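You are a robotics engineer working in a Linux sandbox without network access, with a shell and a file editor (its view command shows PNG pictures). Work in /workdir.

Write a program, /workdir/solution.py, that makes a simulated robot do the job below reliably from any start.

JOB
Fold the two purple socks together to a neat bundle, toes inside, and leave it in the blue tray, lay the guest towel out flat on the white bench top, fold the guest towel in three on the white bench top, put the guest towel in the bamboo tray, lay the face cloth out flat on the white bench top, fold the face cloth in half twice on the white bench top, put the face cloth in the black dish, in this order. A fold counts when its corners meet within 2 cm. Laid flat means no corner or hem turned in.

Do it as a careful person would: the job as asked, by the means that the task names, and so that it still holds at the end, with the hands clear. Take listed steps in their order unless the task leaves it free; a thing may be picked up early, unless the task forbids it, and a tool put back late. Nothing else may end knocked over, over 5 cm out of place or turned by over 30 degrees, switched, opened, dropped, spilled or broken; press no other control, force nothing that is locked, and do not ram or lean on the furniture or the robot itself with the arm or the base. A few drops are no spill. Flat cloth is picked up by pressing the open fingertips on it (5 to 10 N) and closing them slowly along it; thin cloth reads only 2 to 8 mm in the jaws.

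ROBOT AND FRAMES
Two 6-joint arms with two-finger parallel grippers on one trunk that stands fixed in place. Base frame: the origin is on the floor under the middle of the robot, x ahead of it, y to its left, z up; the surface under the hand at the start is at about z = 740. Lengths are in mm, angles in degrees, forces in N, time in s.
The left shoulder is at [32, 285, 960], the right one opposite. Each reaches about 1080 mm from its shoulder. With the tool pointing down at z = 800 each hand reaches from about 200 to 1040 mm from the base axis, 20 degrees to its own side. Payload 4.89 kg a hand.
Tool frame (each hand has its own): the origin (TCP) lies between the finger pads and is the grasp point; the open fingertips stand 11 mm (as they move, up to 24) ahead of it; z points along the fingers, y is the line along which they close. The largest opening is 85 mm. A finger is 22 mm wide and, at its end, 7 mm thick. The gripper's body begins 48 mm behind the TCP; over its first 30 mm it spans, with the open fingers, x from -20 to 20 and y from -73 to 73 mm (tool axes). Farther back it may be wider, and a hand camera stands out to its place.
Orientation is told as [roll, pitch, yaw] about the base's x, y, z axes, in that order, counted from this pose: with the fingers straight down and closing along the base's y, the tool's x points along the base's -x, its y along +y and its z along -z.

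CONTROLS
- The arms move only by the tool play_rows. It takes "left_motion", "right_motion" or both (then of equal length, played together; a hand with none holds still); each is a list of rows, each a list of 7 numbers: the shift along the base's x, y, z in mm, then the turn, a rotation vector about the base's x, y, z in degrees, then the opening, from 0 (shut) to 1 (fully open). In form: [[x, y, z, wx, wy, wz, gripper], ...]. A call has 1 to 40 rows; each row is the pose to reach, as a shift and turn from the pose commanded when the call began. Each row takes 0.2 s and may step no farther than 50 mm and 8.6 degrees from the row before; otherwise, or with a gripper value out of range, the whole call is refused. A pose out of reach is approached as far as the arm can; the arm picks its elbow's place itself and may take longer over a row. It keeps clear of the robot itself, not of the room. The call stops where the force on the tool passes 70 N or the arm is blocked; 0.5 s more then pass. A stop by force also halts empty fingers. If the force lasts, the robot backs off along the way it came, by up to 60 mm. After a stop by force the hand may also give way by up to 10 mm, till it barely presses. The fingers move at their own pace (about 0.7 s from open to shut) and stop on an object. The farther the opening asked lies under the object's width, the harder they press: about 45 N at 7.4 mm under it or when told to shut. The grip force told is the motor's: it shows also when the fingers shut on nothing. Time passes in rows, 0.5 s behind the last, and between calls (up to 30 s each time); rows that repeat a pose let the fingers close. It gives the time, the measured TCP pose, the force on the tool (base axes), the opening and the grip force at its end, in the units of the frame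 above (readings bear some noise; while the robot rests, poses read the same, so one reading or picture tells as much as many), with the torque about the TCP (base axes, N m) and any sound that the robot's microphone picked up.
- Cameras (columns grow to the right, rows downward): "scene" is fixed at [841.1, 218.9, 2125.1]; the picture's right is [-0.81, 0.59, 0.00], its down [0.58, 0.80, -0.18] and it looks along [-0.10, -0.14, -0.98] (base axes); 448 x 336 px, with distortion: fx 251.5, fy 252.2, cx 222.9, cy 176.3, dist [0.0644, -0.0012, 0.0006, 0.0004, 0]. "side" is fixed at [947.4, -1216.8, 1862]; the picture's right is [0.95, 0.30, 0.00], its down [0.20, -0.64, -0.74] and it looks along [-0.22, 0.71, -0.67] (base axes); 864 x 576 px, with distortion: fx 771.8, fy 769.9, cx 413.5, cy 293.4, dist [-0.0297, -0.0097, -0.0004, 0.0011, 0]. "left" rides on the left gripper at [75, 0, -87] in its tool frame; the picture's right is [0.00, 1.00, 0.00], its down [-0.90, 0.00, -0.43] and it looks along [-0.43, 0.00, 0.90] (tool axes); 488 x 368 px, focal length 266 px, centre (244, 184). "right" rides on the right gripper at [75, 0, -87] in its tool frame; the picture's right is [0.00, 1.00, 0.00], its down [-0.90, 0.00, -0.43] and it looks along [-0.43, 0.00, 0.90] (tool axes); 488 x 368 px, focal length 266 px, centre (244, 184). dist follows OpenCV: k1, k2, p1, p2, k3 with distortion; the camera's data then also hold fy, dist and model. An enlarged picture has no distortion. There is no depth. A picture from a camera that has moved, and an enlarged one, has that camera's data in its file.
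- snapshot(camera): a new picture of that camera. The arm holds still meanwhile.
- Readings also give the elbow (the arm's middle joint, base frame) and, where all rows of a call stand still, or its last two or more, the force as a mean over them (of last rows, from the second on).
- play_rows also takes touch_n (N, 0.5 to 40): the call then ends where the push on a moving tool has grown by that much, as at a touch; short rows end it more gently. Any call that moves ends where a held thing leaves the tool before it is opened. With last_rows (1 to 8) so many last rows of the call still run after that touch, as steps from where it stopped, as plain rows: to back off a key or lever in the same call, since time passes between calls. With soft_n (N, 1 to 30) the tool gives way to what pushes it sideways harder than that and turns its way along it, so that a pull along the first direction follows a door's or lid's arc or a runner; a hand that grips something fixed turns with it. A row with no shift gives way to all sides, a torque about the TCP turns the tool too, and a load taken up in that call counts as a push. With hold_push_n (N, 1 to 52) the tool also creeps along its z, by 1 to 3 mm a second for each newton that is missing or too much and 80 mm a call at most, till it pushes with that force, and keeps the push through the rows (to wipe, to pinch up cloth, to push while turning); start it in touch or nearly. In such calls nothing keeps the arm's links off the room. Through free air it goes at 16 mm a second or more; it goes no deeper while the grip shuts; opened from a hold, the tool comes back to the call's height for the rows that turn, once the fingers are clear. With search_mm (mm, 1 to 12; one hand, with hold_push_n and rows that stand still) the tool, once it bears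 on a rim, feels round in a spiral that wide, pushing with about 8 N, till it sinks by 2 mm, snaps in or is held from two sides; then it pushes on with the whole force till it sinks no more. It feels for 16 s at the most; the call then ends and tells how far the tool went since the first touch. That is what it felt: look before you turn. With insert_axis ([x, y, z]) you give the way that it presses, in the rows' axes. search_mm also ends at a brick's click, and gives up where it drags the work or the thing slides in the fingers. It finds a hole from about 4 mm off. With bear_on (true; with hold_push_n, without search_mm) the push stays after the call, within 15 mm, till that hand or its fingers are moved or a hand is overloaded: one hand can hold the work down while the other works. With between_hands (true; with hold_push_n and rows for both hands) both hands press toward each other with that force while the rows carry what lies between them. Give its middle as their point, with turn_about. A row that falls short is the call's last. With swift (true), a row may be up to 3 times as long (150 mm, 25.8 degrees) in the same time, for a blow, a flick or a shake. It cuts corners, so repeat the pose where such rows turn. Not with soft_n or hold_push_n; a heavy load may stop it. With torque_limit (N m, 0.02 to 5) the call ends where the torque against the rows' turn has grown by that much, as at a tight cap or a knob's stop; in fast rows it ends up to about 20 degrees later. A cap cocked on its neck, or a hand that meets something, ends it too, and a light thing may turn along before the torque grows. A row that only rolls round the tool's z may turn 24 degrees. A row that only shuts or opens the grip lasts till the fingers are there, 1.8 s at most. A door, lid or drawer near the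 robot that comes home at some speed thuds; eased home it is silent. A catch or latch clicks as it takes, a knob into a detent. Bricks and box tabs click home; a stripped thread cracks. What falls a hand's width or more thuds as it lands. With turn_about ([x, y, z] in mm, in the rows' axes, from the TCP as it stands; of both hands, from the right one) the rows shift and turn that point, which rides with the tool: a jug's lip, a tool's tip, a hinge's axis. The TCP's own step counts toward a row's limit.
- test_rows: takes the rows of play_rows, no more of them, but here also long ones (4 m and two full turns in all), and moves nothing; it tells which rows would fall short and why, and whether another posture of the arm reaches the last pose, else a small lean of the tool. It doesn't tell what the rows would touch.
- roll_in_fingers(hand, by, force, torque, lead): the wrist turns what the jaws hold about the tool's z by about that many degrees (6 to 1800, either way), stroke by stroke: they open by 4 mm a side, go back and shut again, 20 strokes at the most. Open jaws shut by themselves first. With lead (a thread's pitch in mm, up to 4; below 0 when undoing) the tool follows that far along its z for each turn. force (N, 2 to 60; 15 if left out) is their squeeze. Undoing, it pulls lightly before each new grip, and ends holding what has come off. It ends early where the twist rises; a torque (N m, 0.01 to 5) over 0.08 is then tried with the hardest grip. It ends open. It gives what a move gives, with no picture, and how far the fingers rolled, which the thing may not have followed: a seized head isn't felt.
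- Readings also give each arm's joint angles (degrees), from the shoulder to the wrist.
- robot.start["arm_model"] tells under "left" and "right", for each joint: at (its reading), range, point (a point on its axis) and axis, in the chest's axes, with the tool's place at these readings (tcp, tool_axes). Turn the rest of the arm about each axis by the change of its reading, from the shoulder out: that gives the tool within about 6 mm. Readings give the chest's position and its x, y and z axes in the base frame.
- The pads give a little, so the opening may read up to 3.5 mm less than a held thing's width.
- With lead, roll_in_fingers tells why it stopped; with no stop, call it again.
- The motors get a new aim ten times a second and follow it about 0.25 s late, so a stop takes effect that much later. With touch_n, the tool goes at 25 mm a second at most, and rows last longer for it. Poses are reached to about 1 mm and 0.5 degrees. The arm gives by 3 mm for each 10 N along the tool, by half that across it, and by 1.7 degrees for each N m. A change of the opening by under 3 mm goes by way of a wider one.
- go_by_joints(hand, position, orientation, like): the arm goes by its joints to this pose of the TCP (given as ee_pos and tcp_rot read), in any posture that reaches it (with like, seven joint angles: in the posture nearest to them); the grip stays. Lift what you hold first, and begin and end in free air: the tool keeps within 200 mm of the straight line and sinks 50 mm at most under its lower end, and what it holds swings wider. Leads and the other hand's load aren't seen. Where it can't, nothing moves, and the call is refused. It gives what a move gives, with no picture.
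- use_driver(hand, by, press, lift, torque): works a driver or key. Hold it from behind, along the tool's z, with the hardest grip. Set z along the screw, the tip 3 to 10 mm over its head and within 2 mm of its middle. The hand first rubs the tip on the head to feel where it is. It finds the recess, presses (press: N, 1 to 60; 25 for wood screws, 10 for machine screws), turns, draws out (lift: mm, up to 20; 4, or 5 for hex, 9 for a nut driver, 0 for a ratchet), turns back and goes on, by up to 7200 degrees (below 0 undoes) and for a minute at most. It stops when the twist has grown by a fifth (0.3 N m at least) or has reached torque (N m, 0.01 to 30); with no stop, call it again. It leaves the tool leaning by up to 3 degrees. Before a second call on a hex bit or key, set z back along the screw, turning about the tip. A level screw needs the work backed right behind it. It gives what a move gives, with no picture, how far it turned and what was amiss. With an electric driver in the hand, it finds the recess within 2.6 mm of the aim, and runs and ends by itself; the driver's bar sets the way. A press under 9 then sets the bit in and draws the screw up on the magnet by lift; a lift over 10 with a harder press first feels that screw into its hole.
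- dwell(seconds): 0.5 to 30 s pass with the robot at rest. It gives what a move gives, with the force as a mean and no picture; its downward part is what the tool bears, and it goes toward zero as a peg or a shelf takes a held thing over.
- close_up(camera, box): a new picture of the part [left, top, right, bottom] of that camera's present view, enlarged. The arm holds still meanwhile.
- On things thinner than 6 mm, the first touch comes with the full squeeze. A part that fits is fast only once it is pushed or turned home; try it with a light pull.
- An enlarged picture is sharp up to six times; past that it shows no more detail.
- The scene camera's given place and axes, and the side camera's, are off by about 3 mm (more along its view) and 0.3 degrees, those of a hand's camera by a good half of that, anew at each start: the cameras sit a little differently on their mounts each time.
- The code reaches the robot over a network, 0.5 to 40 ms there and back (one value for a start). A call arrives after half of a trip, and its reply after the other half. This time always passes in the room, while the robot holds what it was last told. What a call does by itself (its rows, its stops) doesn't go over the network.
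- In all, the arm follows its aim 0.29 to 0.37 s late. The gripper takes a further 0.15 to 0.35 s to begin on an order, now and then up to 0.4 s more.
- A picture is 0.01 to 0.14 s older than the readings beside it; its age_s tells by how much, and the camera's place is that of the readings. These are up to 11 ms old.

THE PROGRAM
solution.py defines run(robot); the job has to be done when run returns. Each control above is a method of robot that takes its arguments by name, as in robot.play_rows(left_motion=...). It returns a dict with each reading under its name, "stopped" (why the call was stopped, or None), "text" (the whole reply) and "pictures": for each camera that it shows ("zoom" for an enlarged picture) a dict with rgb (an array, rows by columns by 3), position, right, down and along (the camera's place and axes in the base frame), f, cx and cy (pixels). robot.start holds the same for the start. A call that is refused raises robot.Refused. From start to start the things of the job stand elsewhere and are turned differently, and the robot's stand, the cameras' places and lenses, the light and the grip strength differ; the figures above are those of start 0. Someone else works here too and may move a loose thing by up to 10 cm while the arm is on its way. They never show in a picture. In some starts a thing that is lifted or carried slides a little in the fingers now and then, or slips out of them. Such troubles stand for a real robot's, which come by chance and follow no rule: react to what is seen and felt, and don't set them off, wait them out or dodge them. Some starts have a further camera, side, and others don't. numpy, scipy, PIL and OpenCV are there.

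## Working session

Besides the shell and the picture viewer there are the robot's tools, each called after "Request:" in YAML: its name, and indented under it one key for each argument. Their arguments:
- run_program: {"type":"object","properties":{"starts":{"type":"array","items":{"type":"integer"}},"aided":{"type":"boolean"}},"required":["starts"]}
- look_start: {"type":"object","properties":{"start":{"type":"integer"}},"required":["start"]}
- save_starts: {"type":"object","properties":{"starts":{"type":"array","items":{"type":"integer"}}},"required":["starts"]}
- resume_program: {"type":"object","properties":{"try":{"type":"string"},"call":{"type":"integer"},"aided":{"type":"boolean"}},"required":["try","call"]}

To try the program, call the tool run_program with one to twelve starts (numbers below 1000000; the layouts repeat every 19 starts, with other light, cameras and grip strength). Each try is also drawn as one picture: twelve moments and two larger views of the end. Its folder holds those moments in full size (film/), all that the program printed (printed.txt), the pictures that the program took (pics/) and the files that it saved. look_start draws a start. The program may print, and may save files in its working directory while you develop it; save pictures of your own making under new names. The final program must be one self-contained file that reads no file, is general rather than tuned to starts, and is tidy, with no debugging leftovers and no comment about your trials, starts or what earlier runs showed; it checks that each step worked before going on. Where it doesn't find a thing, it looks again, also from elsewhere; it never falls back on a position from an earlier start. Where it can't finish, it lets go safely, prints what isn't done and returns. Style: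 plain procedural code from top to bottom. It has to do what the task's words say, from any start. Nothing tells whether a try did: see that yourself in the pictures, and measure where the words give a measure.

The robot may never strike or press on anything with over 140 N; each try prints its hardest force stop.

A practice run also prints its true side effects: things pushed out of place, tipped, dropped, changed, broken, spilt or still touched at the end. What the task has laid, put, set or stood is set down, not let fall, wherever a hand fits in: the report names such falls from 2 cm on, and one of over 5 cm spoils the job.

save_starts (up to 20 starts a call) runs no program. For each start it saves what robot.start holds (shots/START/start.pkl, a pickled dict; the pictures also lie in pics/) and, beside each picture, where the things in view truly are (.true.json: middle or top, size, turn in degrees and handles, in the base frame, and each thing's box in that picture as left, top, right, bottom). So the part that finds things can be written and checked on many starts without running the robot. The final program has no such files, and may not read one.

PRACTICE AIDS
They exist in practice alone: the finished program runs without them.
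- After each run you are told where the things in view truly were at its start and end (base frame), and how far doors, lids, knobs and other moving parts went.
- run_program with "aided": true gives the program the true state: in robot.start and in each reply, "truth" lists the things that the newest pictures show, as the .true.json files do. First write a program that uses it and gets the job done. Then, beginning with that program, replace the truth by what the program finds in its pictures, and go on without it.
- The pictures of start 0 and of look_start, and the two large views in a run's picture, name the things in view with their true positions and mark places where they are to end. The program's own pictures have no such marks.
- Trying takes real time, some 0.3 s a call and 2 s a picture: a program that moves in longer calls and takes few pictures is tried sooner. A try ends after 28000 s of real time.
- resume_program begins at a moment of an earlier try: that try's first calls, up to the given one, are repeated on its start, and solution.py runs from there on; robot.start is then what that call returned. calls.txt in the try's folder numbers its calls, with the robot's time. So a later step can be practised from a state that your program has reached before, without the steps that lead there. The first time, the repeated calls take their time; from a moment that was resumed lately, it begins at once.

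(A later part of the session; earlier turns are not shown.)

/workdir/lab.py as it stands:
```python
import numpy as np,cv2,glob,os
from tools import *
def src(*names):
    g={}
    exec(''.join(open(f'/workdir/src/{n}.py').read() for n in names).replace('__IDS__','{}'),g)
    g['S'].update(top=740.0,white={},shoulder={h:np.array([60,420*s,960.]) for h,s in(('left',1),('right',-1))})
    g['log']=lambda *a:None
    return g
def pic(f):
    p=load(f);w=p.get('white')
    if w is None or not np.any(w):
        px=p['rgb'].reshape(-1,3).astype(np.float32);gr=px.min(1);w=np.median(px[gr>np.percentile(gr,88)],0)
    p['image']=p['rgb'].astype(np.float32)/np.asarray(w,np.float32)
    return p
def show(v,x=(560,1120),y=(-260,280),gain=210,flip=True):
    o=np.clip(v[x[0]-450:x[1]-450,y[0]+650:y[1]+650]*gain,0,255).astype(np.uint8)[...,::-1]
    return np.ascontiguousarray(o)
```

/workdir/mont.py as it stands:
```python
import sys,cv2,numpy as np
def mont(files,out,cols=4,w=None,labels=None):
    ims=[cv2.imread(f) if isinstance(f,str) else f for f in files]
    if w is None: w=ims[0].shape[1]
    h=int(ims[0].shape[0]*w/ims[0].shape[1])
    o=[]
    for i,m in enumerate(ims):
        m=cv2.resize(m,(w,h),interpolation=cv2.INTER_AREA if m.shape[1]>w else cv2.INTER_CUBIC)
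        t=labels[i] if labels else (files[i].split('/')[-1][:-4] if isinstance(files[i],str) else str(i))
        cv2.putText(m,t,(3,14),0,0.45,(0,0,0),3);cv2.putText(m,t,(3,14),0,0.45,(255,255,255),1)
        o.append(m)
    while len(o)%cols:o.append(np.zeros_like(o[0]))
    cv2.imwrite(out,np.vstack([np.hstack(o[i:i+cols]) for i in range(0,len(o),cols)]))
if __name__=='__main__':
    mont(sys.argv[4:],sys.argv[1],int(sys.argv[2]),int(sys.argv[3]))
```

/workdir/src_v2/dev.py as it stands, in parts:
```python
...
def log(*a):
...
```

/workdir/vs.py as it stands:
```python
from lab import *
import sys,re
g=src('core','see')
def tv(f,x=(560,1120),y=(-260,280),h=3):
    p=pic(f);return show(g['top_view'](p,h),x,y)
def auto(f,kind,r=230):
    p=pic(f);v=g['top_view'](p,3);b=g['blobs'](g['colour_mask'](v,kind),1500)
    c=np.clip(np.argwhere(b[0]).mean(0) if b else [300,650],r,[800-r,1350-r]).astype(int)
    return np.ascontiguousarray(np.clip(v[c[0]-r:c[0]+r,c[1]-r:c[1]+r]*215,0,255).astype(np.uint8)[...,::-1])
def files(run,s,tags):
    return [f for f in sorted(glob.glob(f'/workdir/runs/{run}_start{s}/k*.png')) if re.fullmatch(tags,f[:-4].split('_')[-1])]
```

Request:
run_program:
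  starts: [0,1,2,3,4,5,6,7,8,9,10,12]
  aided: true

```text
start 0: the program ran to its end; ended at 182 s after 78 calls; force stops 0; side effects: bed sock on the floor; bed sock on the floor; picture: runs/007_start0/film.png
truly, at the start (base frame, mm): sock tray top [716.0, 524.0, 745.0], turned -87.0 degrees; purple sock middle [669.0, -16.0, 742.0]; purple sock middle [927.0, -29.0, 742.0]; guest towel middle [737.0, -423.0, 777.0]; white bench top top [938.0, 33.0, 740.0], turned -90.0 degrees; bath tray top [941.0, 442.0, 745.0], turned -89.0 degrees; face cloth middle [854.0, -410.0, 767.0]; cloth dish top [708.0, 313.0, 745.0], turned -90.0 degrees; brown laundry basket middle [771.0, -367.0, 772.0], turned -90.0 degrees; black dish middle [708.0, 313.0, 751.0], turned -90.0 degrees
truly, at the end (base frame, mm): sock tray top [716.0, 524.0, 745.0], turned -87.0 degrees; purple sock middle [391.0, -307.0, 10.0]; purple sock middle [476.0, 75.0, 5.0]; guest towel middle [880.0, -2.0, 743.0]; white bench top top [938.0, 33.0, 740.0], turned -90.0 degrees; bath tray top [941.0, 442.0, 745.0], turned -89.0 degrees; face cloth middle [853.0, -410.0, 767.0]; cloth dish top [708.0, 313.0, 745.0], turned -90.0 degrees; black dish middle [708.0, 313.0, 751.0], turned -90.0 degrees; brown laundry basket middle [771.0, -367.0, 772.0], turned -90.0 degrees; blue tray middle [716.0, 524.0, 756.0], turned -87.0 degrees; bamboo tray middle [941.0, 442.0, 753.0], turned -89.0 degrees; room door lever middle [399.0, 672.0, 1021.0], turned to -0.0 degrees (shut 0.0, open 40.0)
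truly, parts that move: room door lever turns from 0 (shut) to 40 (open) degrees: -0 at the start, -0 to -0 on the way, -0 at the end

start 1: the program ran to its end; ended at 244 s after 113 calls; force stops 0; side effects: bed sock on the floor; bed sock on the floor; picture: runs/007_start1/film.png
truly, at the start (base frame, mm): sock tray top [703.0, 524.0, 745.0], turned -86.0 degrees; purple sock middle [668.0, -39.0, 742.0]; purple sock middle [927.0, -12.0, 742.0]; guest towel middle [737.0, -440.0, 777.0]; white bench top top [938.0, 33.0, 740.0], turned -90.0 degrees; bath tray top [949.0, 406.0, 745.0], turned -86.0 degrees; face cloth middle [854.0, -432.0, 767.0]; cloth dish top [708.0, 313.0, 745.0], turned -90.0 degrees; brown laundry basket middle [773.0, -385.0, 772.0], turned -93.0 degrees; black dish middle [708.0, 313.0, 751.0], turned -90.0 degrees
truly, at the end (base frame, mm): sock tray top [703.0, 524.0, 745.0], turned -86.0 degrees; purple sock middle [340.0, -238.0, 11.0]; purple sock middle [413.0, 148.0, 15.0]; guest towel middle [737.0, -440.0, 777.0]; white bench top top [938.0, 33.0, 740.0], turned -90.0 degrees; bath tray top [949.0, 406.0, 745.0], turned -86.0 degrees; face cloth middle [718.0, 374.0, 771.0]; cloth dish top [708.0, 313.0, 745.0], turned -90.0 degrees; brown laundry basket middle [773.0, -385.0, 772.0], turned -93.0 degrees; black dish middle [708.0, 313.0, 751.0], turned -90.0 degrees; blue tray middle [703.0, 524.0, 756.0], turned -86.0 degrees; bamboo tray middle [949.0, 406.0, 753.0], turned -86.0 degrees
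truly, parts that move: room door lever turns from 0 (shut) to 40 (open) degrees: -0 at the start, -0 to -0 on the way, -0 at the end

start 2: the program ran to its end; ended at 236 s after 105 calls; force stops 0; side effects: bed sock on the floor; bed sock on the floor; picture: runs/007_start2/film.png
truly, at the start (base frame, mm): sock tray top [708.0, 523.0, 745.0], turned -92.0 degrees; purple sock middle [928.0, -9.0, 742.0]; purple sock middle [718.0, 14.0, 742.0]; guest towel middle [757.0, -446.0, 777.0]; white bench top top [938.0, 33.0, 740.0], turned -90.0 degrees; bath tray top [935.0, 418.0, 745.0], turned -87.0 degrees; face cloth middle [873.0, -430.0, 767.0]; cloth dish top [708.0, 313.0, 745.0], turned -90.0 degrees; brown laundry basket middle [790.0, -389.0, 772.0], turned -89.0 degrees; black dish middle [708.0, 313.0, 751.0], turned -90.0 degrees
truly, at the end (base frame, mm): sock tray top [708.0, 523.0, 745.0], turned -92.0 degrees; purple sock middle [483.0, 101.0, 10.0]; purple sock middle [410.0, -133.0, 6.0]; guest towel middle [934.0, 444.0, 758.0]; white bench top top [938.0, 33.0, 740.0], turned -90.0 degrees; bath tray top [935.0, 418.0, 745.0], turned -87.0 degrees; face cloth middle [873.0, -430.0, 767.0]; cloth dish top [708.0, 313.0, 745.0], turned -90.0 degrees; brown laundry basket middle [790.0, -389.0, 772.0], turned -89.0 degrees; bamboo tray middle [935.0, 418.0, 753.0], turned -87.0 degrees; blue tray middle [708.0, 523.0, 756.0], turned -92.0 degrees; black dish middle [708.0, 313.0, 751.0], turned -90.0 degrees

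start 3: the program ran to its end; ended at 199 s after 89 calls; force stops 0; side effects: bed sock on the floor; bed sock on the floor; picture: runs/007_start3/film.png
truly, at the start (base frame, mm): sock tray top [698.0, 516.0, 745.0], turned -89.0 degrees; purple sock middle [717.0, -13.0, 742.0]; purple sock middle [878.0, -21.0, 743.0]; guest towel middle [808.0, -447.0, 777.0]; white bench top top [938.0, 33.0, 740.0], turned -90.0 degrees; bath tray top [937.0, 427.0, 745.0], turned -87.0 degrees; face cloth middle [925.0, -433.0, 767.0]; cloth dish top [708.0, 313.0, 745.0], turned -90.0 degrees; black dish middle [708.0, 313.0, 751.0], turned -90.0 degrees; brown laundry basket middle [842.0, -391.0, 772.0], turned -90.0 degrees
truly, at the end (base frame, mm): sock tray top [698.0, 516.0, 745.0], turned -89.0 degrees; purple sock middle [523.0, 175.0, 10.0]; purple sock middle [377.0, -185.0, 9.0]; guest towel middle [812.0, -450.0, 776.0]; white bench top top [938.0, 33.0, 740.0], turned -90.0 degrees; bath tray top [937.0, 427.0, 745.0], turned -87.0 degrees; face cloth middle [825.0, 0.0, 756.0]; cloth dish top [708.0, 313.0, 745.0], turned -90.0 degrees; black dish middle [708.0, 313.0, 751.0], turned -90.0 degrees; brown laundry basket middle [844.0, -393.0, 772.0], turned -89.0 degrees; blue tray middle [698.0, 516.0, 756.0], turned -89.0 degrees; bamboo tray middle [937.0, 427.0, 753.0], turned -87.0 degrees; room door lever middle [399.0, 672.0, 1021.0], turned to -0.0 degrees (shut 0.0, open 40.0)
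truly, parts that move: room door lever turns from 0 (shut) to 40 (open) degrees: -0 at the start, -0 to -0 on the way, -0 at the end

start 4: the program ran to its end; ended at 211 s after 89 calls; force stops 0; side effects: bed sock on the floor; bed sock on the floor; picture: runs/007_start4/film.png
truly, at the start (base frame, mm): sock tray top [698.0, 517.0, 745.0], turned -84.0 degrees; purple sock middle [927.0, -27.0, 742.0]; purple sock middle [669.0, 11.0, 742.0]; guest towel middle [751.0, -444.0, 777.0]; white bench top top [938.0, 33.0, 740.0], turned -90.0 degrees; bath tray top [940.0, 401.0, 745.0], turned -88.0 degrees; face cloth middle [867.0, -424.0, 767.0]; cloth dish top [708.0, 313.0, 745.0], turned -90.0 degrees; black dish middle [708.0, 313.0, 751.0], turned -90.0 degrees; brown laundry basket middle [782.0, -386.0, 772.0], turned -87.0 degrees
truly, at the end (base frame, mm): sock tray top [698.0, 517.0, 745.0], turned -84.0 degrees; purple sock middle [462.0, 92.0, 7.0]; purple sock middle [421.0, -141.0, 6.0]; guest towel middle [894.0, -2.0, 745.0]; white bench top top [938.0, 33.0, 740.0], turned -90.0 degrees; bath tray top [940.0, 401.0, 745.0], turned -88.0 degrees; face cloth middle [867.0, -424.0, 767.0]; cloth dish top [708.0, 313.0, 745.0], turned -90.0 degrees; black dish middle [708.0, 313.0, 751.0], turned -90.0 degrees; brown laundry basket middle [782.0, -386.0, 772.0], turned -87.0 degrees; blue tray middle [698.0, 517.0, 756.0], turned -84.0 degrees; bamboo tray middle [940.0, 401.0, 753.0], turned -88.0 degrees; room door lever middle [399.0, 672.0, 1021.0], turned to -0.0 degrees (shut 0.0, open 40.0)
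truly, parts that move: room door lever turns from 0 (shut) to 40 (open) degrees: -0 at the start, -0 to -0 on the way, -0 at the end

start 5: the program ran to its end; ended at 213 s after 98 calls; force stops 0; side effects: bed sock on the floor; bed sock on the floor; picture: runs/007_start5/film.png
truly, at the start (base frame, mm): sock tray top [718.0, 524.0, 745.0], turned -89.0 degrees; purple sock middle [928.0, -23.0, 742.0]; purple sock middle [717.0, -5.0, 742.0]; guest towel middle [738.0, -444.0, 777.0]; white bench top top [938.0, 33.0, 740.0], turned -90.0 degrees; bath tray top [933.0, 410.0, 745.0], turned -93.0 degrees; face cloth middle [855.0, -431.0, 767.0]; cloth dish top [708.0, 313.0, 745.0], turned -90.0 degrees; brown laundry basket middle [772.0, -388.0, 772.0], turned -90.0 degrees; black dish middle [708.0, 313.0, 751.0], turned -90.0 degrees
truly, at the end (base frame, mm): sock tray top [718.0, 524.0, 745.0], turned -89.0 degrees; purple sock middle [440.0, 60.0, 10.0]; purple sock middle [402.0, -161.0, 7.0]; guest towel middle [738.0, -444.0, 777.0]; white bench top top [938.0, 33.0, 740.0], turned -90.0 degrees; bath tray top [933.0, 410.0, 745.0], turned -93.0 degrees; face cloth middle [711.0, 304.0, 758.0]; cloth dish top [708.0, 313.0, 745.0], turned -90.0 degrees; brown laundry basket middle [772.0, -388.0, 772.0], turned -90.0 degrees; black dish middle [708.0, 313.0, 751.0], turned -90.0 degrees; blue tray middle [718.0, 524.0, 756.0], turned -89.0 degrees; bamboo tray middle [933.0, 410.0, 753.0], turned -93.0 degrees
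truly, parts that move: room door lever turns from 0 (shut) to 40 (open) degrees: -0 at the start, -0 to -0 on the way, -0 at the end

start 6: the program ran to its end; ended at 281 s after 119 calls; force stops 0; side effects: bed sock on the floor; bed sock on the floor; picture: runs/007_start6/film.png
truly, at the start (base frame, mm): sock tray top [705.0, 520.0, 745.0], turned -89.0 degrees; purple sock middle [878.0, -24.0, 742.0]; purple sock middle [668.0, 25.0, 742.0]; guest towel middle [769.0, -444.0, 777.0]; white bench top top [938.0, 33.0, 740.0], turned -90.0 degrees; bath tray top [932.0, 420.0, 745.0], turned -86.0 degrees; face cloth middle [885.0, -430.0, 767.0]; cloth dish top [708.0, 313.0, 745.0], turned -90.0 degrees; black dish middle [708.0, 313.0, 751.0], turned -90.0 degrees; brown laundry basket middle [803.0, -387.0, 772.0], turned -90.0 degrees
truly, at the end (base frame, mm): sock tray top [705.0, 520.0, 745.0], turned -89.0 degrees; purple sock middle [307.0, 173.0, 13.0]; purple sock middle [388.0, -195.0, 14.0]; guest towel middle [942.0, 426.0, 754.0]; white bench top top [938.0, 33.0, 740.0], turned -90.0 degrees; bath tray top [932.0, 420.0, 745.0], turned -86.0 degrees; face cloth middle [885.0, -430.0, 767.0]; cloth dish top [708.0, 313.0, 745.0], turned -90.0 degrees; brown laundry basket middle [803.0, -387.0, 772.0], turned -90.0 degrees; bamboo tray middle [932.0, 420.0, 753.0], turned -86.0 degrees; blue tray middle [705.0, 520.0, 756.0], turned -89.0 degrees; black dish middle [708.0, 313.0, 751.0], turned -90.0 degrees
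truly, parts that move: room door lever turns from 0 (shut) to 40 (open) degrees: -0 at the start, -0 to -0 on the way, -0 at the end

start 7: the program ran to its end; ended at 198 s after 95 calls; force stops 0; side effects: bed sock on the floor; bed sock on the floor; picture: runs/007_start7/film.png
truly, at the start (base frame, mm): sock tray top [694.0, 521.0, 745.0], turned -85.0 degrees; purple sock middle [880.0, 8.0, 742.0]; purple sock middle [717.0, 1.0, 743.0]; guest towel middle [854.0, -418.0, 777.0]; white bench top top [938.0, 33.0, 740.0], turned -90.0 degrees; bath tray top [950.0, 431.0, 745.0], turned -97.0 degrees; face cloth middle [972.0, -418.0, 767.0]; cloth dish top [708.0, 313.0, 745.0], turned -90.0 degrees; black dish middle [708.0, 313.0, 751.0], turned -90.0 degrees
truly, at the end (base frame, mm): sock tray top [694.0, 521.0, 745.0], turned -85.0 degrees; purple sock middle [475.0, 72.0, 12.0]; purple sock middle [461.0, -76.0, 9.0]; guest towel middle [860.0, -415.0, 776.0]; white bench top top [938.0, 33.0, 740.0], turned -90.0 degrees; bath tray top [950.0, 431.0, 745.0], turned -97.0 degrees; face cloth middle [713.0, 352.0, 773.0]; cloth dish top [708.0, 313.0, 745.0], turned -90.0 degrees; black dish middle [708.0, 313.0, 751.0], turned -90.0 degrees; brown laundry basket middle [900.0, -365.0, 772.0], turned -97.0 degrees; blue tray middle [694.0, 521.0, 756.0], turned -85.0 degrees; bamboo tray middle [950.0, 431.0, 753.0], turned -97.0 degrees
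truly, parts that move: room door lever turns from 0 (shut) to 40 (open) degrees: -0 at the start, -0 to -0 on the way, -0 at the end

start 8: the program ran to its end; ended at 222 s after 95 calls; force stops 0; side effects: bed sock on the floor; bed sock on the floor; picture: runs/007_start8/film.png
truly, at the start (base frame, mm): sock tray top [738.0, 518.0, 745.0], turned -91.0 degrees; purple sock middle [928.0, -20.0, 742.0]; purple sock middle [717.0, 12.0, 742.0]; guest towel middle [826.0, -438.0, 777.0]; white bench top top [938.0, 33.0, 740.0], turned -90.0 degrees; bath tray top [951.0, 413.0, 745.0], turned -91.0 degrees; face cloth middle [944.0, -435.0, 767.0]; cloth dish top [708.0, 313.0, 745.0], turned -90.0 degrees; black dish middle [708.0, 313.0, 751.0], turned -90.0 degrees; brown laundry basket middle [865.0, -385.0, 772.0], turned -95.0 degrees
truly, at the end (base frame, mm): sock tray top [738.0, 518.0, 745.0], turned -91.0 degrees; purple sock middle [522.0, 65.0, 6.0]; purple sock middle [471.0, -84.0, 8.0]; guest towel middle [887.0, -23.0, 743.0]; white bench top top [938.0, 33.0, 740.0], turned -90.0 degrees; bath tray top [951.0, 413.0, 745.0], turned -91.0 degrees; face cloth middle [944.0, -435.0, 767.0]; cloth dish top [708.0, 313.0, 745.0], turned -90.0 degrees; black dish middle [708.0, 313.0, 751.0], turned -90.0 degrees; brown laundry basket middle [865.0, -385.0, 772.0], turned -95.0 degrees; blue tray middle [738.0, 518.0, 756.0], turned -91.0 degrees; bamboo tray middle [951.0, 413.0, 753.0], turned -91.0 degrees; room door lever middle [399.0, 672.0, 1021.0], turned to -0.0 degrees (shut 0.0, open 40.0)
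truly, parts that move: room door lever turns from 0 (shut) to 40 (open) degrees: -0 at the start, -0 to -0 on the way, -0 at the end

start 9: the program ran to its end; ended at 219 s after 98 calls; force stops 0; side effects: bed sock on the floor; bed sock on the floor; picture: runs/007_start9/film.png
truly, at the start (base frame, mm): sock tray top [712.0, 520.0, 745.0], turned -84.0 degrees; purple sock middle [718.0, -12.0, 742.0]; purple sock middle [927.0, -12.0, 742.0]; guest towel middle [786.0, -438.0, 777.0]; white bench top top [938.0, 33.0, 740.0], turned -90.0 degrees; bath tray top [945.0, 428.0, 745.0], turned -86.0 degrees; face cloth middle [903.0, -425.0, 767.0]; cloth dish top [708.0, 313.0, 745.0], turned -90.0 degrees; black dish middle [708.0, 313.0, 751.0], turned -90.0 degrees; brown laundry basket middle [821.0, -382.0, 772.0], turned -90.0 degrees
truly, at the end (base frame, mm): sock tray top [712.0, 520.0, 745.0], turned -84.0 degrees; purple sock middle [473.0, -100.0, 5.0]; purple sock middle [455.0, 79.0, 5.0]; guest towel middle [786.0, -438.0, 777.0]; white bench top top [938.0, 33.0, 740.0], turned -90.0 degrees; bath tray top [945.0, 428.0, 745.0], turned -86.0 degrees; face cloth middle [715.0, 365.0, 770.0]; cloth dish top [708.0, 313.0, 745.0], turned -90.0 degrees; brown laundry basket middle [821.0, -382.0, 772.0], turned -90.0 degrees; black dish middle [708.0, 313.0, 751.0], turned -90.0 degrees; blue tray middle [712.0, 520.0, 756.0], turned -84.0 degrees; bamboo tray middle [945.0, 428.0, 753.0], turned -86.0 degrees
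truly, parts that move: room door lever turns from 0 (shut) to 40 (open) degrees: -0 at the start, -0 to -0 on the way, -0 at the end

start 10: the program ran to its end; ended at 195 s after 83 calls; force stops 0; side effects: bed sock on the floor; bed sock on the floor; picture: runs/007_start10/film.png
truly, at the start (base frame, mm): sock tray top [696.0, 509.0, 745.0], turned -89.0 degrees; purple sock middle [718.0, 24.0, 742.0]; purple sock middle [879.0, -26.0, 743.0]; guest towel middle [730.0, -438.0, 777.0]; white bench top top [938.0, 33.0, 740.0], turned -90.0 degrees; bath tray top [932.0, 426.0, 745.0], turned -94.0 degrees; face cloth middle [846.0, -424.0, 767.0]; cloth dish top [708.0, 313.0, 745.0], turned -90.0 degrees; black dish middle [708.0, 313.0, 751.0], turned -90.0 degrees; brown laundry basket middle [764.0, -381.0, 772.0], turned -90.0 degrees
truly, at the end (base frame, mm): sock tray top [696.0, 509.0, 745.0], turned -89.0 degrees; purple sock middle [409.0, -129.0, 7.0]; purple sock middle [486.0, 96.0, 8.0]; guest towel middle [894.0, -15.0, 753.0]; white bench top top [938.0, 33.0, 740.0], turned -90.0 degrees; bath tray top [932.0, 426.0, 745.0], turned -94.0 degrees; face cloth middle [846.0, -424.0, 767.0]; cloth dish top [708.0, 313.0, 745.0], turned -90.0 degrees; black dish middle [708.0, 313.0, 751.0], turned -90.0 degrees; brown laundry basket middle [764.0, -381.0, 772.0], turned -90.0 degrees; blue tray middle [696.0, 509.0, 756.0], turned -89.0 degrees; bamboo tray middle [932.0, 426.0, 753.0], turned -94.0 degrees
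truly, parts that move: room door lever turns from 0 (shut) to 40 (open) degrees: -0 at the start, -0 to -0 on the way, -0 at the end

start 12: the program ran to its end; ended at 196 s after 89 calls; force stops 0; side effects: bed sock on the floor; bed sock on the floor; picture: runs/007_start12/film.png
truly, at the start (base frame, mm): sock tray top [709.0, 521.0, 745.0], turned -88.0 degrees; purple sock middle [718.0, -9.0, 742.0]; purple sock middle [878.0, -24.0, 743.0]; guest towel middle [772.0, -436.0, 777.0]; white bench top top [938.0, 33.0, 740.0], turned -90.0 degrees; bath tray top [939.0, 398.0, 745.0], turned -87.0 degrees; face cloth middle [888.0, -416.0, 767.0]; cloth dish top [708.0, 313.0, 745.0], turned -90.0 degrees; black dish middle [708.0, 313.0, 751.0], turned -90.0 degrees; brown laundry basket middle [803.0, -378.0, 772.0], turned -87.0 degrees
truly, at the end (base frame, mm): sock tray top [709.0, 521.0, 745.0], turned -88.0 degrees; purple sock middle [489.0, -127.0, 8.0]; purple sock middle [442.0, 51.0, 9.0]; guest towel middle [772.0, -435.0, 777.0]; white bench top top [938.0, 33.0, 740.0], turned -90.0 degrees; bath tray top [939.0, 398.0, 745.0], turned -87.0 degrees; face cloth middle [818.0, 7.0, 746.0]; cloth dish top [708.0, 313.0, 745.0], turned -90.0 degrees; black dish middle [708.0, 313.0, 751.0], turned -90.0 degrees; brown laundry basket middle [803.0, -378.0, 772.0], turned -87.0 degrees; blue tray middle [709.0, 521.0, 756.0], turned -88.0 degrees; bamboo tray middle [939.0, 398.0, 753.0], turned -87.0 degrees
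```

```bash
cd /workdir; cat > lg.sh <<'E'
#!/bin/bash
# lg.sh run starts...
r=$1; shift
for s in "$@"; do echo "== $s $(head -1 runs/${r}_start$s/log.txt | cut -c7-)"; tail -n +2 runs/${r}_start$s/log.txt | grep -vE "touch|tray \{|dish \{|basket \{|front |laid|apex" | sed -E 's/\/[0-9]+:/:/; s/PINCH (l|r)[a-z]+ f [-0-9.]+/\1/; s/, inward: \[[^]]*\]//g; s/, index: [0-9]+//g; s/(stretch \w+ [0-9.]+).*\] /\1 /; s/the cloth slipped or.*/SLIP/; s/the fingers shut on nothing/EMPTY/; s/\.0\b//g; s/, /,/g; s/\[\{name.*//' | cut -c1-170 | tr '\n' '|' ; echo; done
E
chmod +x lg.sh; ./lg.sh 007 0 2 4 6 8 10; tail -qn1 runs/007_start*/log.txt | cut -c1-12
```

```text
== 0 towel {opening mm: 36, grab: [36, 1.5, 2], share: 0.5, thick: 36, way: 1, hang: 1}
25s: l w 3.6 13.5|25s: r w 3.5 44.7|51s: r w 9.3 43.7|63s: length 266.5 {at: [966.9,-111.2],flaw: 4.6,length: 188.7}|69s: l w 0 35|69s: RETRY EMPTY|83s: corner {at: [859.9,-20.1],flaw: 2}|90s: r w 4.1 44.9|102s: length 439.3 {at: [873.4,-11.7],flaw: 0.1,length: 375.1}|108s: l w 3.4 44.9|121s: length 494.7 {at: [754.3,-64.4],flaw: 0.5,length: 494.7}|129s: r w 3.4 44.3|136s: stretch True 506.1 2.8 3.4|151s: r w 2.9 22|161s: stretch True 229.1 2 2.9|161s: LONG 493.9|177s: END it does not lie flat|
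== 2 towel {opening mm: 36, grab: [50, 2.3, 3], share: 0.5, thick: 46, way: -1, hang: 1}
25s: l w 3.4 23.3|25s: r w 4.3 7.5|52s: r w 12.6 21|64s: length 254.2 {at: [946.9,-99.5],flaw: 3.7,length: 199.2}|71s: l w 5.3 14.5|85s: length 489.6 {at: [678.3,-15.2],flaw: 2.9,length: 489.6}|92s: r w 6 9.5|98s: stretch True 416.2 5.1 4.6|114s: r w 5.4 5.9|124s: stretch True 222.1 4.6 4.8|124s: LONG 400|139s: HEM [{at: [772.7,154.5],flaw: 0.3},{at: [605.1,-51.4],flaw: 0.1}]|148s: l w 4.3 22.3|148s: r w 3 22.2|156s: stretch True 248.8 4.1 2|156s: LONG 400|172s: quad [[572.9,-135.7],[985.2,-137.9],[987.6,137.9],[567.8,144.4]] [280.1,412.3,275.8,419.9] 116915 116333 1.9|172s: FLAT 1|183s: l w 6.3 8.6|183s: r w 6.2 9|193s: BOX fold1 [[[668,143],[668,-144]],[[955,143],[955,-144]]] [287,287] 1|203s: l w 2.9 23.2|203s: r w 4.4 14.8|212s: BOX fold2 [[[670.1,142.7],[665.5,-148.6]],[[815.6,140.4],[811,-150.9]]] [145.5,291.3] 1|220s: l w 11.6 23.1|231s: in tray [932.5,318.5,752.5] [0.1,0.7,2.7]|236s: BOX tray [[[871.4,588.1],[865.4,297.9]],[[1013.5,585.2],[1007.5,295]]] [142.1,290.3] 0.9 |
== 4 towel {opening mm: 30, grab: [36, 1.5, 2], share: 0.5, thick: 36, way: 1, hang: 0}
24s: l w 3.7 36.7|24s: r w 3.8 12.5|51s: r w 8.9 36.8|62s: length 285.4 {at: [833.4,-10.2],flaw: 2.3,length: 281.4}|69s: l w 4.8 36.6|84s: length 431.9 {at: [887.9,-42.4],flaw: 0.6,length: 431.9}|91s: r w 4.1 23|106s: length 431.6 {at: [793.9,17.3],flaw: 1.3,length: 431.6}|115s: l w 1 1.3|115s: RETRY EMPTY|129s: corner {at: [794.5,23.2],flaw: 0.8}|138s: l w 3.9 5|150s: length 544.6 {at: [725.7,-109.7],flaw: 3.6,length: 544.6}|157s: r w 4.1 37.2|163s: stretch True 491.7 2.2 4.1|179s: r w 2.7 23.9|188s: stretch True 216.4 2.2 2.3|188s: LONG 489|205s: END it does not lie flat|
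== 6 towel {opening mm: 36, grab: [50, 2.3, 3], share: 0.4, thick: 46, way: 1, hang: 1}
23s: l w 4.4 9.8|23s: r w 3.9 11.2|50s: r w 12.2 35.5|61s: length 237.1 {at: [786.9,-94.3],flaw: 1.4,length: 237.1}|67s: l w 3.6 38.8|85s: length 490.5 {at: [713.2,-46.8],flaw: 1.9,length: 490.5}|92s: r w 6.2 18.5|100s: stretch True 473.4 3.6 6.5|116s: r w 2.5 38.9|124s: stretch True 200.2 3.6 2.5|124s: LONG 472.3|142s: corner {at: [652.2,-113.2],flaw: 0}|150s: r w 4.1 39|163s: length 492.7 {at: [646.4,-32.6],flaw: 2.8,length: 492.7}|169s: l w 4.4 38.9|175s: stretch True 427.9 4.4 4|190s: l w 2.6 38.4|199s: stretch True 179.1 2.3 3.6|199s: LONG 472.3|215s: quad [[706.8,-178.5],[1114.3,-114.4],[1069.2,153.3],[660.7,96.4]] [278.7,412.5,271.5,412.4] 112935 113886 1|215s: FLAT 1|226s: l w 4.5 39|226s: r w 6.2 13.9|237s: BOX fold1 [[[626.7,89.1],[678.5,-194.5]],[[908.7,140.6],[960.5,-143]]] [286.6,288.3] 1|248s: l w 3.8 38.6|248s: r w 3.5 10.8|258s: BOX fold2 [[[621.3,86.4],[678,-198.1]],[[764.5,114.9],[821.2,-169.6]]] [146.1,290.1] 1|266s: l w 9.1 38.8|276s: in tray [919.2,517.9,756.5] [-0.3,-5.2,12.9]|281s: BOX tray [[[840.8,544.8],[908.9,266.2]],[[980.2,578.8],[1048.2,300.3]]] [143.5,286.8] 1 |
== 8 towel {opening mm: 36, grab: [36, 1.5, 2], share: 0.4, thick: 36, way: -1, hang: 1}
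24s: l w 3.7 12.5|24s: r w 4 19.8|47s: r w 8.7 30.9|60s: length 415.9 {at: [675.1,49.9],flaw: 0.5,length: 415.9}|69s: l w 4 8.2|85s: length 517.3 {at: [744.6,-90.9],flaw: 0,length: 515.1}|94s: r w 5.5 5.3|100s: stretch True 517.7 3.7 5.2|118s: r w 5.1 8|128s: stretch True 205.5 3.4 5|128s: LONG 505|145s: quad [[680,-127.4],[1077.9,-144.3],[1093.6,127],[779.1,116.9]] [263.6,398.2,271.7,314.7] 88766 92616 1.9|145s: corner {at: [779.1,116.9],flaw: 0.1}|152s: l w 2.8 30.5|163s: length 504.5 {at: [726,-62.3],flaw: 4.6,length: 500.8}|168s: r w 8.6 31.1|174s: stretch True 424.6 2.5 6.4|191s: r w 6.4 8|200s: stretch True 222.4 2.5 3.8|200s: LONG 505|217s: quad [[697.3,-182.5],[1109.6,-141.7],[1084.3,124.3],[666.3,95.3]] [279.5,414.4,267.3,419] 114591 114701 0.3|217s: END it does not lie flat|
== 10 towel {opening mm: 30, grab: [50, 2.3, 3], share: 0.4, thick: 46, way: 1, hang: 0}
24s: l w 4.5 10.7|24s: r w 3.7 11.9|51s: r w 11.6 37.2|63s: length 250.9 {at: [860.6,-91.4],flaw: 4.8,length: 199.4}|70s: l w 6.7 19.6|83s: length 456.9 {at: [726.2,-8.3],flaw: 0.7,length: 456.9}|92s: r w 5 5.7|99s: stretch True 455.5 4.8 2.2|109s: RETRY the next corner does not show|122s: corner {at: [725.8,-61.1],flaw: 0.1}|132s: r w 3.7 9.9|146s: length 463.3 {at: [710.5,-3.2],flaw: 0.6,length: 463.3}|155s: l w 3.2 11.2|164s: stretch True 528.1 3.2 3.5|175s: RETRY the next corner does not show|190s: quad [[849.3,-182.1],[986.6,-38],[854.6,176.4],[783.2,75]] [265.5,199,251.8,124] 39079 37211 1.2|190s: END it does not lie flat|
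177s/1205: E
244s/1362: B
190s/1258: E
190s/1212: E
236s/1545: B
193s/1489: E
205s/1380: E
212s/1223: B
281s/1667: B
198s/1260: B
217s/1422: E
219s/1385: B
```

```bash
cd /workdir; python - <<'E'
from vs import *
from mont import mont
ims=[];L=[]
for s in (0,2,4,6,8,10):
    fs=files('007',s,'apex|look|fold1|fold2|tray')
    fs=fs[-7:]
    for f in fs:
        t=f[:-4].split('_')[-1]
        ims.append(tv(f,(680,1200),(160,680),10) if t=='tray' else tv(f,(560,1140),(-290,290)));L.append(f'{s} '+f.split('/')[-1][:-4])
    for _ in range(7-len(fs)): ims.append(np.zeros((10,10,3),np.uint8));L.append('')
mont(ims,'v/a.png',7,280,L)
E
```

```text
(no output)
```

View /workdir/v/a.png

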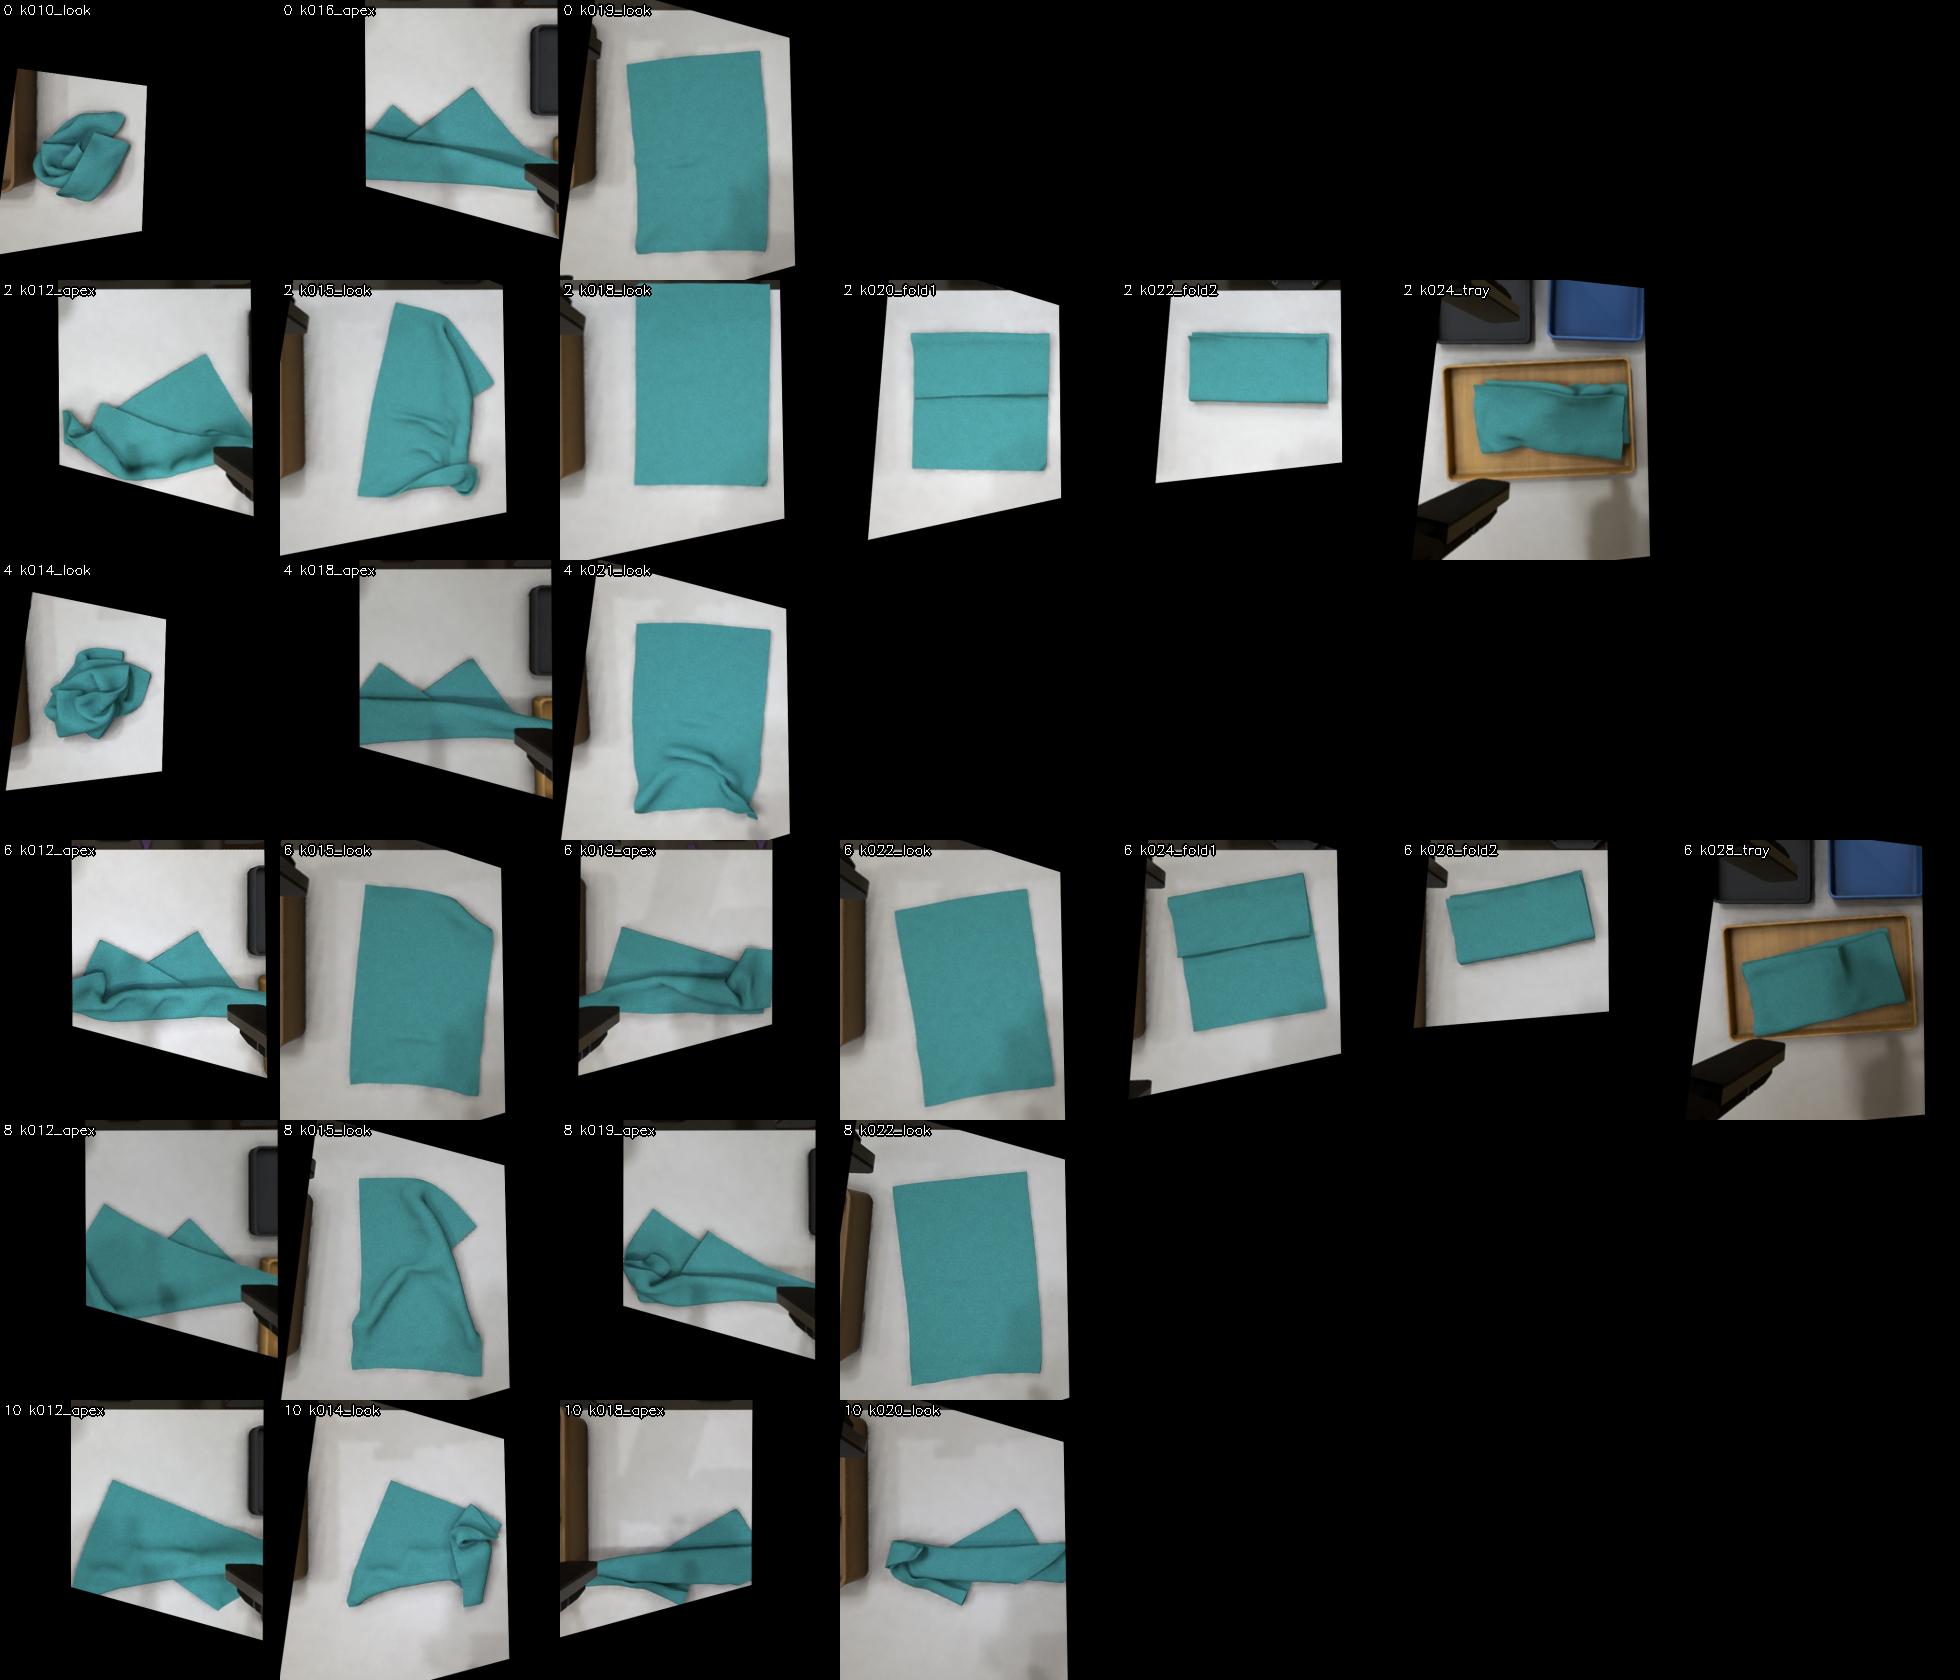

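```bash
cd /workdir; ./lg.sh 007 1 3 5 7 9 12; python - <<'E'
from vs import *
from mont import mont
ims=[];L=[]
for s in (1,3,5,7,9,12):
    fs=files('007',s,'apex|look|fold1|fold2|tray')
    fs=fs[-7:]
    for f in fs:
        t=f[:-4].split('_')[-1]
        ims.append(tv(f,(590,830),(200,440),10) if t=='tray' else tv(f,(560,1000),(-220,220)));L.append(f'{s} '+f.split('/')[-1][:-4])
    for _ in range(7-len(fs)): ims.append(np.zeros((10,10,3),np.uint8));L.append('')
mont(ims,'v/a.png',7,280,L)
E
```

```text
== 1 cloth {opening mm: 36, grab: [36, 1.5, 2], share: 0.5, thick: 36, way: 1, hang: 0}
23s: l w 4 26.3|23s: r w 3.7 9|50s: r w 9.7 24.7|60s: length 279.5 {at: [810.8,-5.7],flaw: 0.2,length: 279.5}|68s: l w 4.1 24|81s: length 372.8 {at: [765.4,-75.8],flaw: 3.2,length: 372.8}|86s: r w 8.3 23|92s: stretch True 272 4.1 7|108s: r w 3.6 27.4|113s: stretch True 235.1 4.1 3|123s: corner {at: [647.5,-45.7],flaw: 0}|132s: r w 7.9 5|144s: length 334.7 {at: [742.8,20.2],flaw: 0.6,length: 334.7}|151s: l w 4 26.6|158s: stretch True 307.4 4 3.3|173s: l w 3.8 26.4|178s: stretch True 239.7 3.8 3.3|188s: quad [[694.9,-173.9],[950.9,-123],[904.3,130.1],[639.1,89.8]] [269.5,261,257.3,268.2] 69657 70203 0.8|188s: FLAT 1|197s: l w 4.9 18.5|197s: r w 3.9 26.7|208s: BOX fold1 [[[621.9,84.4],[697.2,-181.4]],[[752.7,121.4],[828,-144.4]]] [135.9,276.3] 1|216s: l w 8.6 26.9|226s: BOX fold2 [[[654.1,-85.7],[702.1,-227.2]],[[797.7,-37],[845.7,-178.6]]] [151.7,149.4] 0.9|234s: l w 14.4 25.8|239s: in tray [711.7,356.8,757] [-0.6,-3,13.2]|244s: BOX tray [[[650.6,444.4],[635.2,310.1]],[[802,427],[786.7,292.8]]] [152.5,135.2] 0.8 |
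== 3 cloth {opening mm: 36, grab: [50, 2.3, 3], share: 0.5, thick: 46, way: 1, hang: 1}
24s: l w 4.3 12.2|24s: r w 4.2 13.6|53s: r w 8.9 40.6|63s: length 235 {at: [960.8,-67.1],flaw: 0.4,length: 218.6}|70s: l w 2.8 40.4|85s: length 398.1 {at: [719.9,-91],flaw: 1.3,length: 398.1}|90s: r w 4.4 41.4|96s: stretch True 273.5 2.5 4.3|114s: r w 7.1 11.7|119s: stretch True 202.6 2.5 6.7|130s: corner {at: [710.7,-198],flaw: 0.5}|138s: r w 2.2 40.7|149s: length 348.1 {at: [801.5,59.3],flaw: 2.2,length: 348.1}|154s: l w 8.6 32.7|161s: stretch True 244.5 7.4 2.5|177s: l w 2.8 40.7|182s: stretch False 269.5 2.5 2.2|193s: END it does not lie flat|
== 5 cloth {opening mm: 30, grab: [36, 1.5, 2], share: 0.5, thick: 36, way: 1, hang: 0}
26s: l w 4 26.6|26s: r w 4.4 6.7|54s: r w 7.3 16.8|65s: length 296 {at: [837.4,17.2],flaw: 0.1,length: 296}|72s: l w 2.7 26.3|86s: length 372.6 {at: [708.6,-50.9],flaw: 0,length: 372.6}|93s: r w 4.8 7.3|100s: stretch True 323 2.7 4|115s: r w 3 26.6|121s: stretch True 245.6 2.7 3|131s: HEM [{at: [700.7,165.8],flaw: 0.1},{at: [631.1,-98.2],flaw: 0.1}]|141s: l w 2.3 17.1|141s: r w 2.8 22.9|148s: stretch True 250.3 2.3 2.6|158s: quad [[621.6,-133.4],[893.6,-135.5],[892.7,135.1],[619.8,137.6]] [270.9,272.1,270.6,273] 73837 74388 0.5|158s: FLAT 1|168s: l w 4.3 26.7|168s: r w 4.6 26.3|179s: BOX fold1 [[[605.4,139.1],[612.5,-143.1]],[[745.8,142.6],[752.9,-139.6]]] [140.4,282.3] 1|186s: l w 10.3 24.9|195s: BOX fold2 [[[601.2,7.3],[599.6,-142.7]],[[752.9,5.7],[751.3,-144.3]]] [151.7,150] 1|202s: l w 9.7 26.4|208s: in tray [704.7,353.9,757.1] [-0.7,-2.9,11.5]|212s: BOX tray [[[635.8,375],[643.8,221.8]],[[779.9,382.5],[787.9,229.3]]] [144.2,153.4] 0.9 |
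== 7 cloth {opening mm: 36, grab: [50, 2.3, 3], share: 0.4, thick: 46, way: 1, hang: 0}
18s: l w 3.8 34.2|18s: r w 3.9 33.9|40s: r w 9.8 29.9|51s: length 311.9 {at: [737.2,-2.4],flaw: 0.5,length: 311.9}|60s: l w 4.2 33.5|73s: length 354.8 {at: [751.1,-37.8],flaw: 0.7,length: 354.8}|78s: r w 6.8 29.3|84s: stretch True 220.8 3.6 5.1|100s: r w 4.3 3.3|104s: stretch True 233.7 3.6 2.2|115s: quad [[626.4,-83.9],[892.5,-133],[949.8,112.4],[700.4,177.2]] [271.5,270.7,252,257.7] 69318 69644 2.4|115s: HEM [{at: [700.4,177.2],flaw: 0.2},{at: [626.4,-83.9],flaw: 0.1}]|127s: l w 3.8 10.5|127s: r w 3.4 33.5|133s: stretch True 233.9 3.3 3.4|143s: quad [[629.4,-120.5],[898.9,-125.5],[898.7,142.7],[631.2,149.6]] [270.1,269.6,268.2,267.6] 73021 72908 0.5|143s: FLAT 1|153s: l w 4.3 34.4|153s: r w 3.7 22.6|162s: BOX fold1 [[[613.2,147.3],[626.4,-136.7]],[[751.6,153.7],[764.7,-130.3]]] [138.5,284.4] 1|170s: l w 7.7 31|180s: BOX fold2 [[[610.2,7],[610,-146]],[[763.1,6.8],[763,-146.1]]] [153,153] 0.9|188s: l w 12.8 33.6|193s: in tray [706.5,346.4,755.4] [-0.4,-2,13.1]|198s: BOX tray [[[645.8,420],[620.1,316.4]],[[806.1,380.2],[780.4,276.6]]] [165.2,106.7] 0.8 |
== 9 cloth {opening mm: 36, grab: [36, 1.5, 2], share: 0.4, thick: 36, way: 1, hang: 1}
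27s: l w 3.8 13.9|27s: r w 4.1 13.8|54s: r w 7.4 29.7|65s: length 262.7 {at: [815,-24.5],flaw: 0,length: 262.7}|72s: l w 4.9 25|87s: length 333.7 {at: [715.9,-3],flaw: 4.2,length: 333.7}|96s: r w 4.4 12.4|104s: stretch True 330.4 3.7 4.4|121s: r w 4.5 12.7|126s: stretch True 232.3 3.2 4.5|136s: quad [[640.2,-130.4],[906.9,-133.7],[922.7,120.9],[665.3,136.7]] [268.3,266.7,255.1,257.9] 69003 69242 2|136s: HEM [{at: [665.3,136.7],flaw: 0.2},{at: [640.2,-130.4],flaw: 0.1}]|148s: l w 3.2 41.6|148s: r w 4.4 41.7|153s: stretch True 233.3 2.8 3.6|164s: quad [[642.1,-134.7],[908.4,-138.1],[908.3,124.6],[642.4,132.5]] [267.2,266.3,262.7,266] 71277 71156 0.7|164s: FLAT 1|174s: l w 3.3 41.6|174s: r w 6.8 11.9|184s: BOX fold1 [[[637.8,135.4],[629.8,-141.5]],[[774.4,131.4],[766.5,-145.4]]] [136.7,277] 1|191s: l w 9.4 40.6|200s: BOX fold2 [[[625,-2],[625,-148]],[[769,-2],[769,-148]]] [144,146] 0.9|208s: l w 14 40.4|214s: in tray [708.6,354.3,757.2] [-1.4,-3,13.7]|219s: BOX tray [[[653.8,447.5],[628.2,316.6]],[[799.5,419],[773.8,288.1]]] [148.4,133.4] 0.8 |
== 12 cloth {opening mm: 30, grab: [50, 2.3, 3], share: 0.4, thick: 46, way: 1, hang: 0}
24s: l w 4.1 9.6|24s: r w 4.4 8.1|53s: r w 8.6 29.1|64s: length 267.4 {at: [755.5,-50.7],flaw: 0.1,length: 267.4}|69s: l w 4.2 29.1|85s: length 374.7 {at: [708.2,-43.4],flaw: 0.1,length: 374.7}|90s: r w 4.6 28.6|97s: stretch True 312.3 3.7 4.6|113s: r w 3.7 3.6|119s: stretch True 249.9 3.7 2.9|129s: corner {at: [898.8,-126.4],flaw: 0}|138s: r w 3.4 29.2|148s: length 403.8 {at: [681.7,64.7],flaw: 0.3,length: 403.8}|154s: l w 4.1 28.7|160s: stretch True 314.5 3.4 2.7|175s: l w 4 28.5|180s: stretch True 228 4 2.7|190s: END it does not lie flat|
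```

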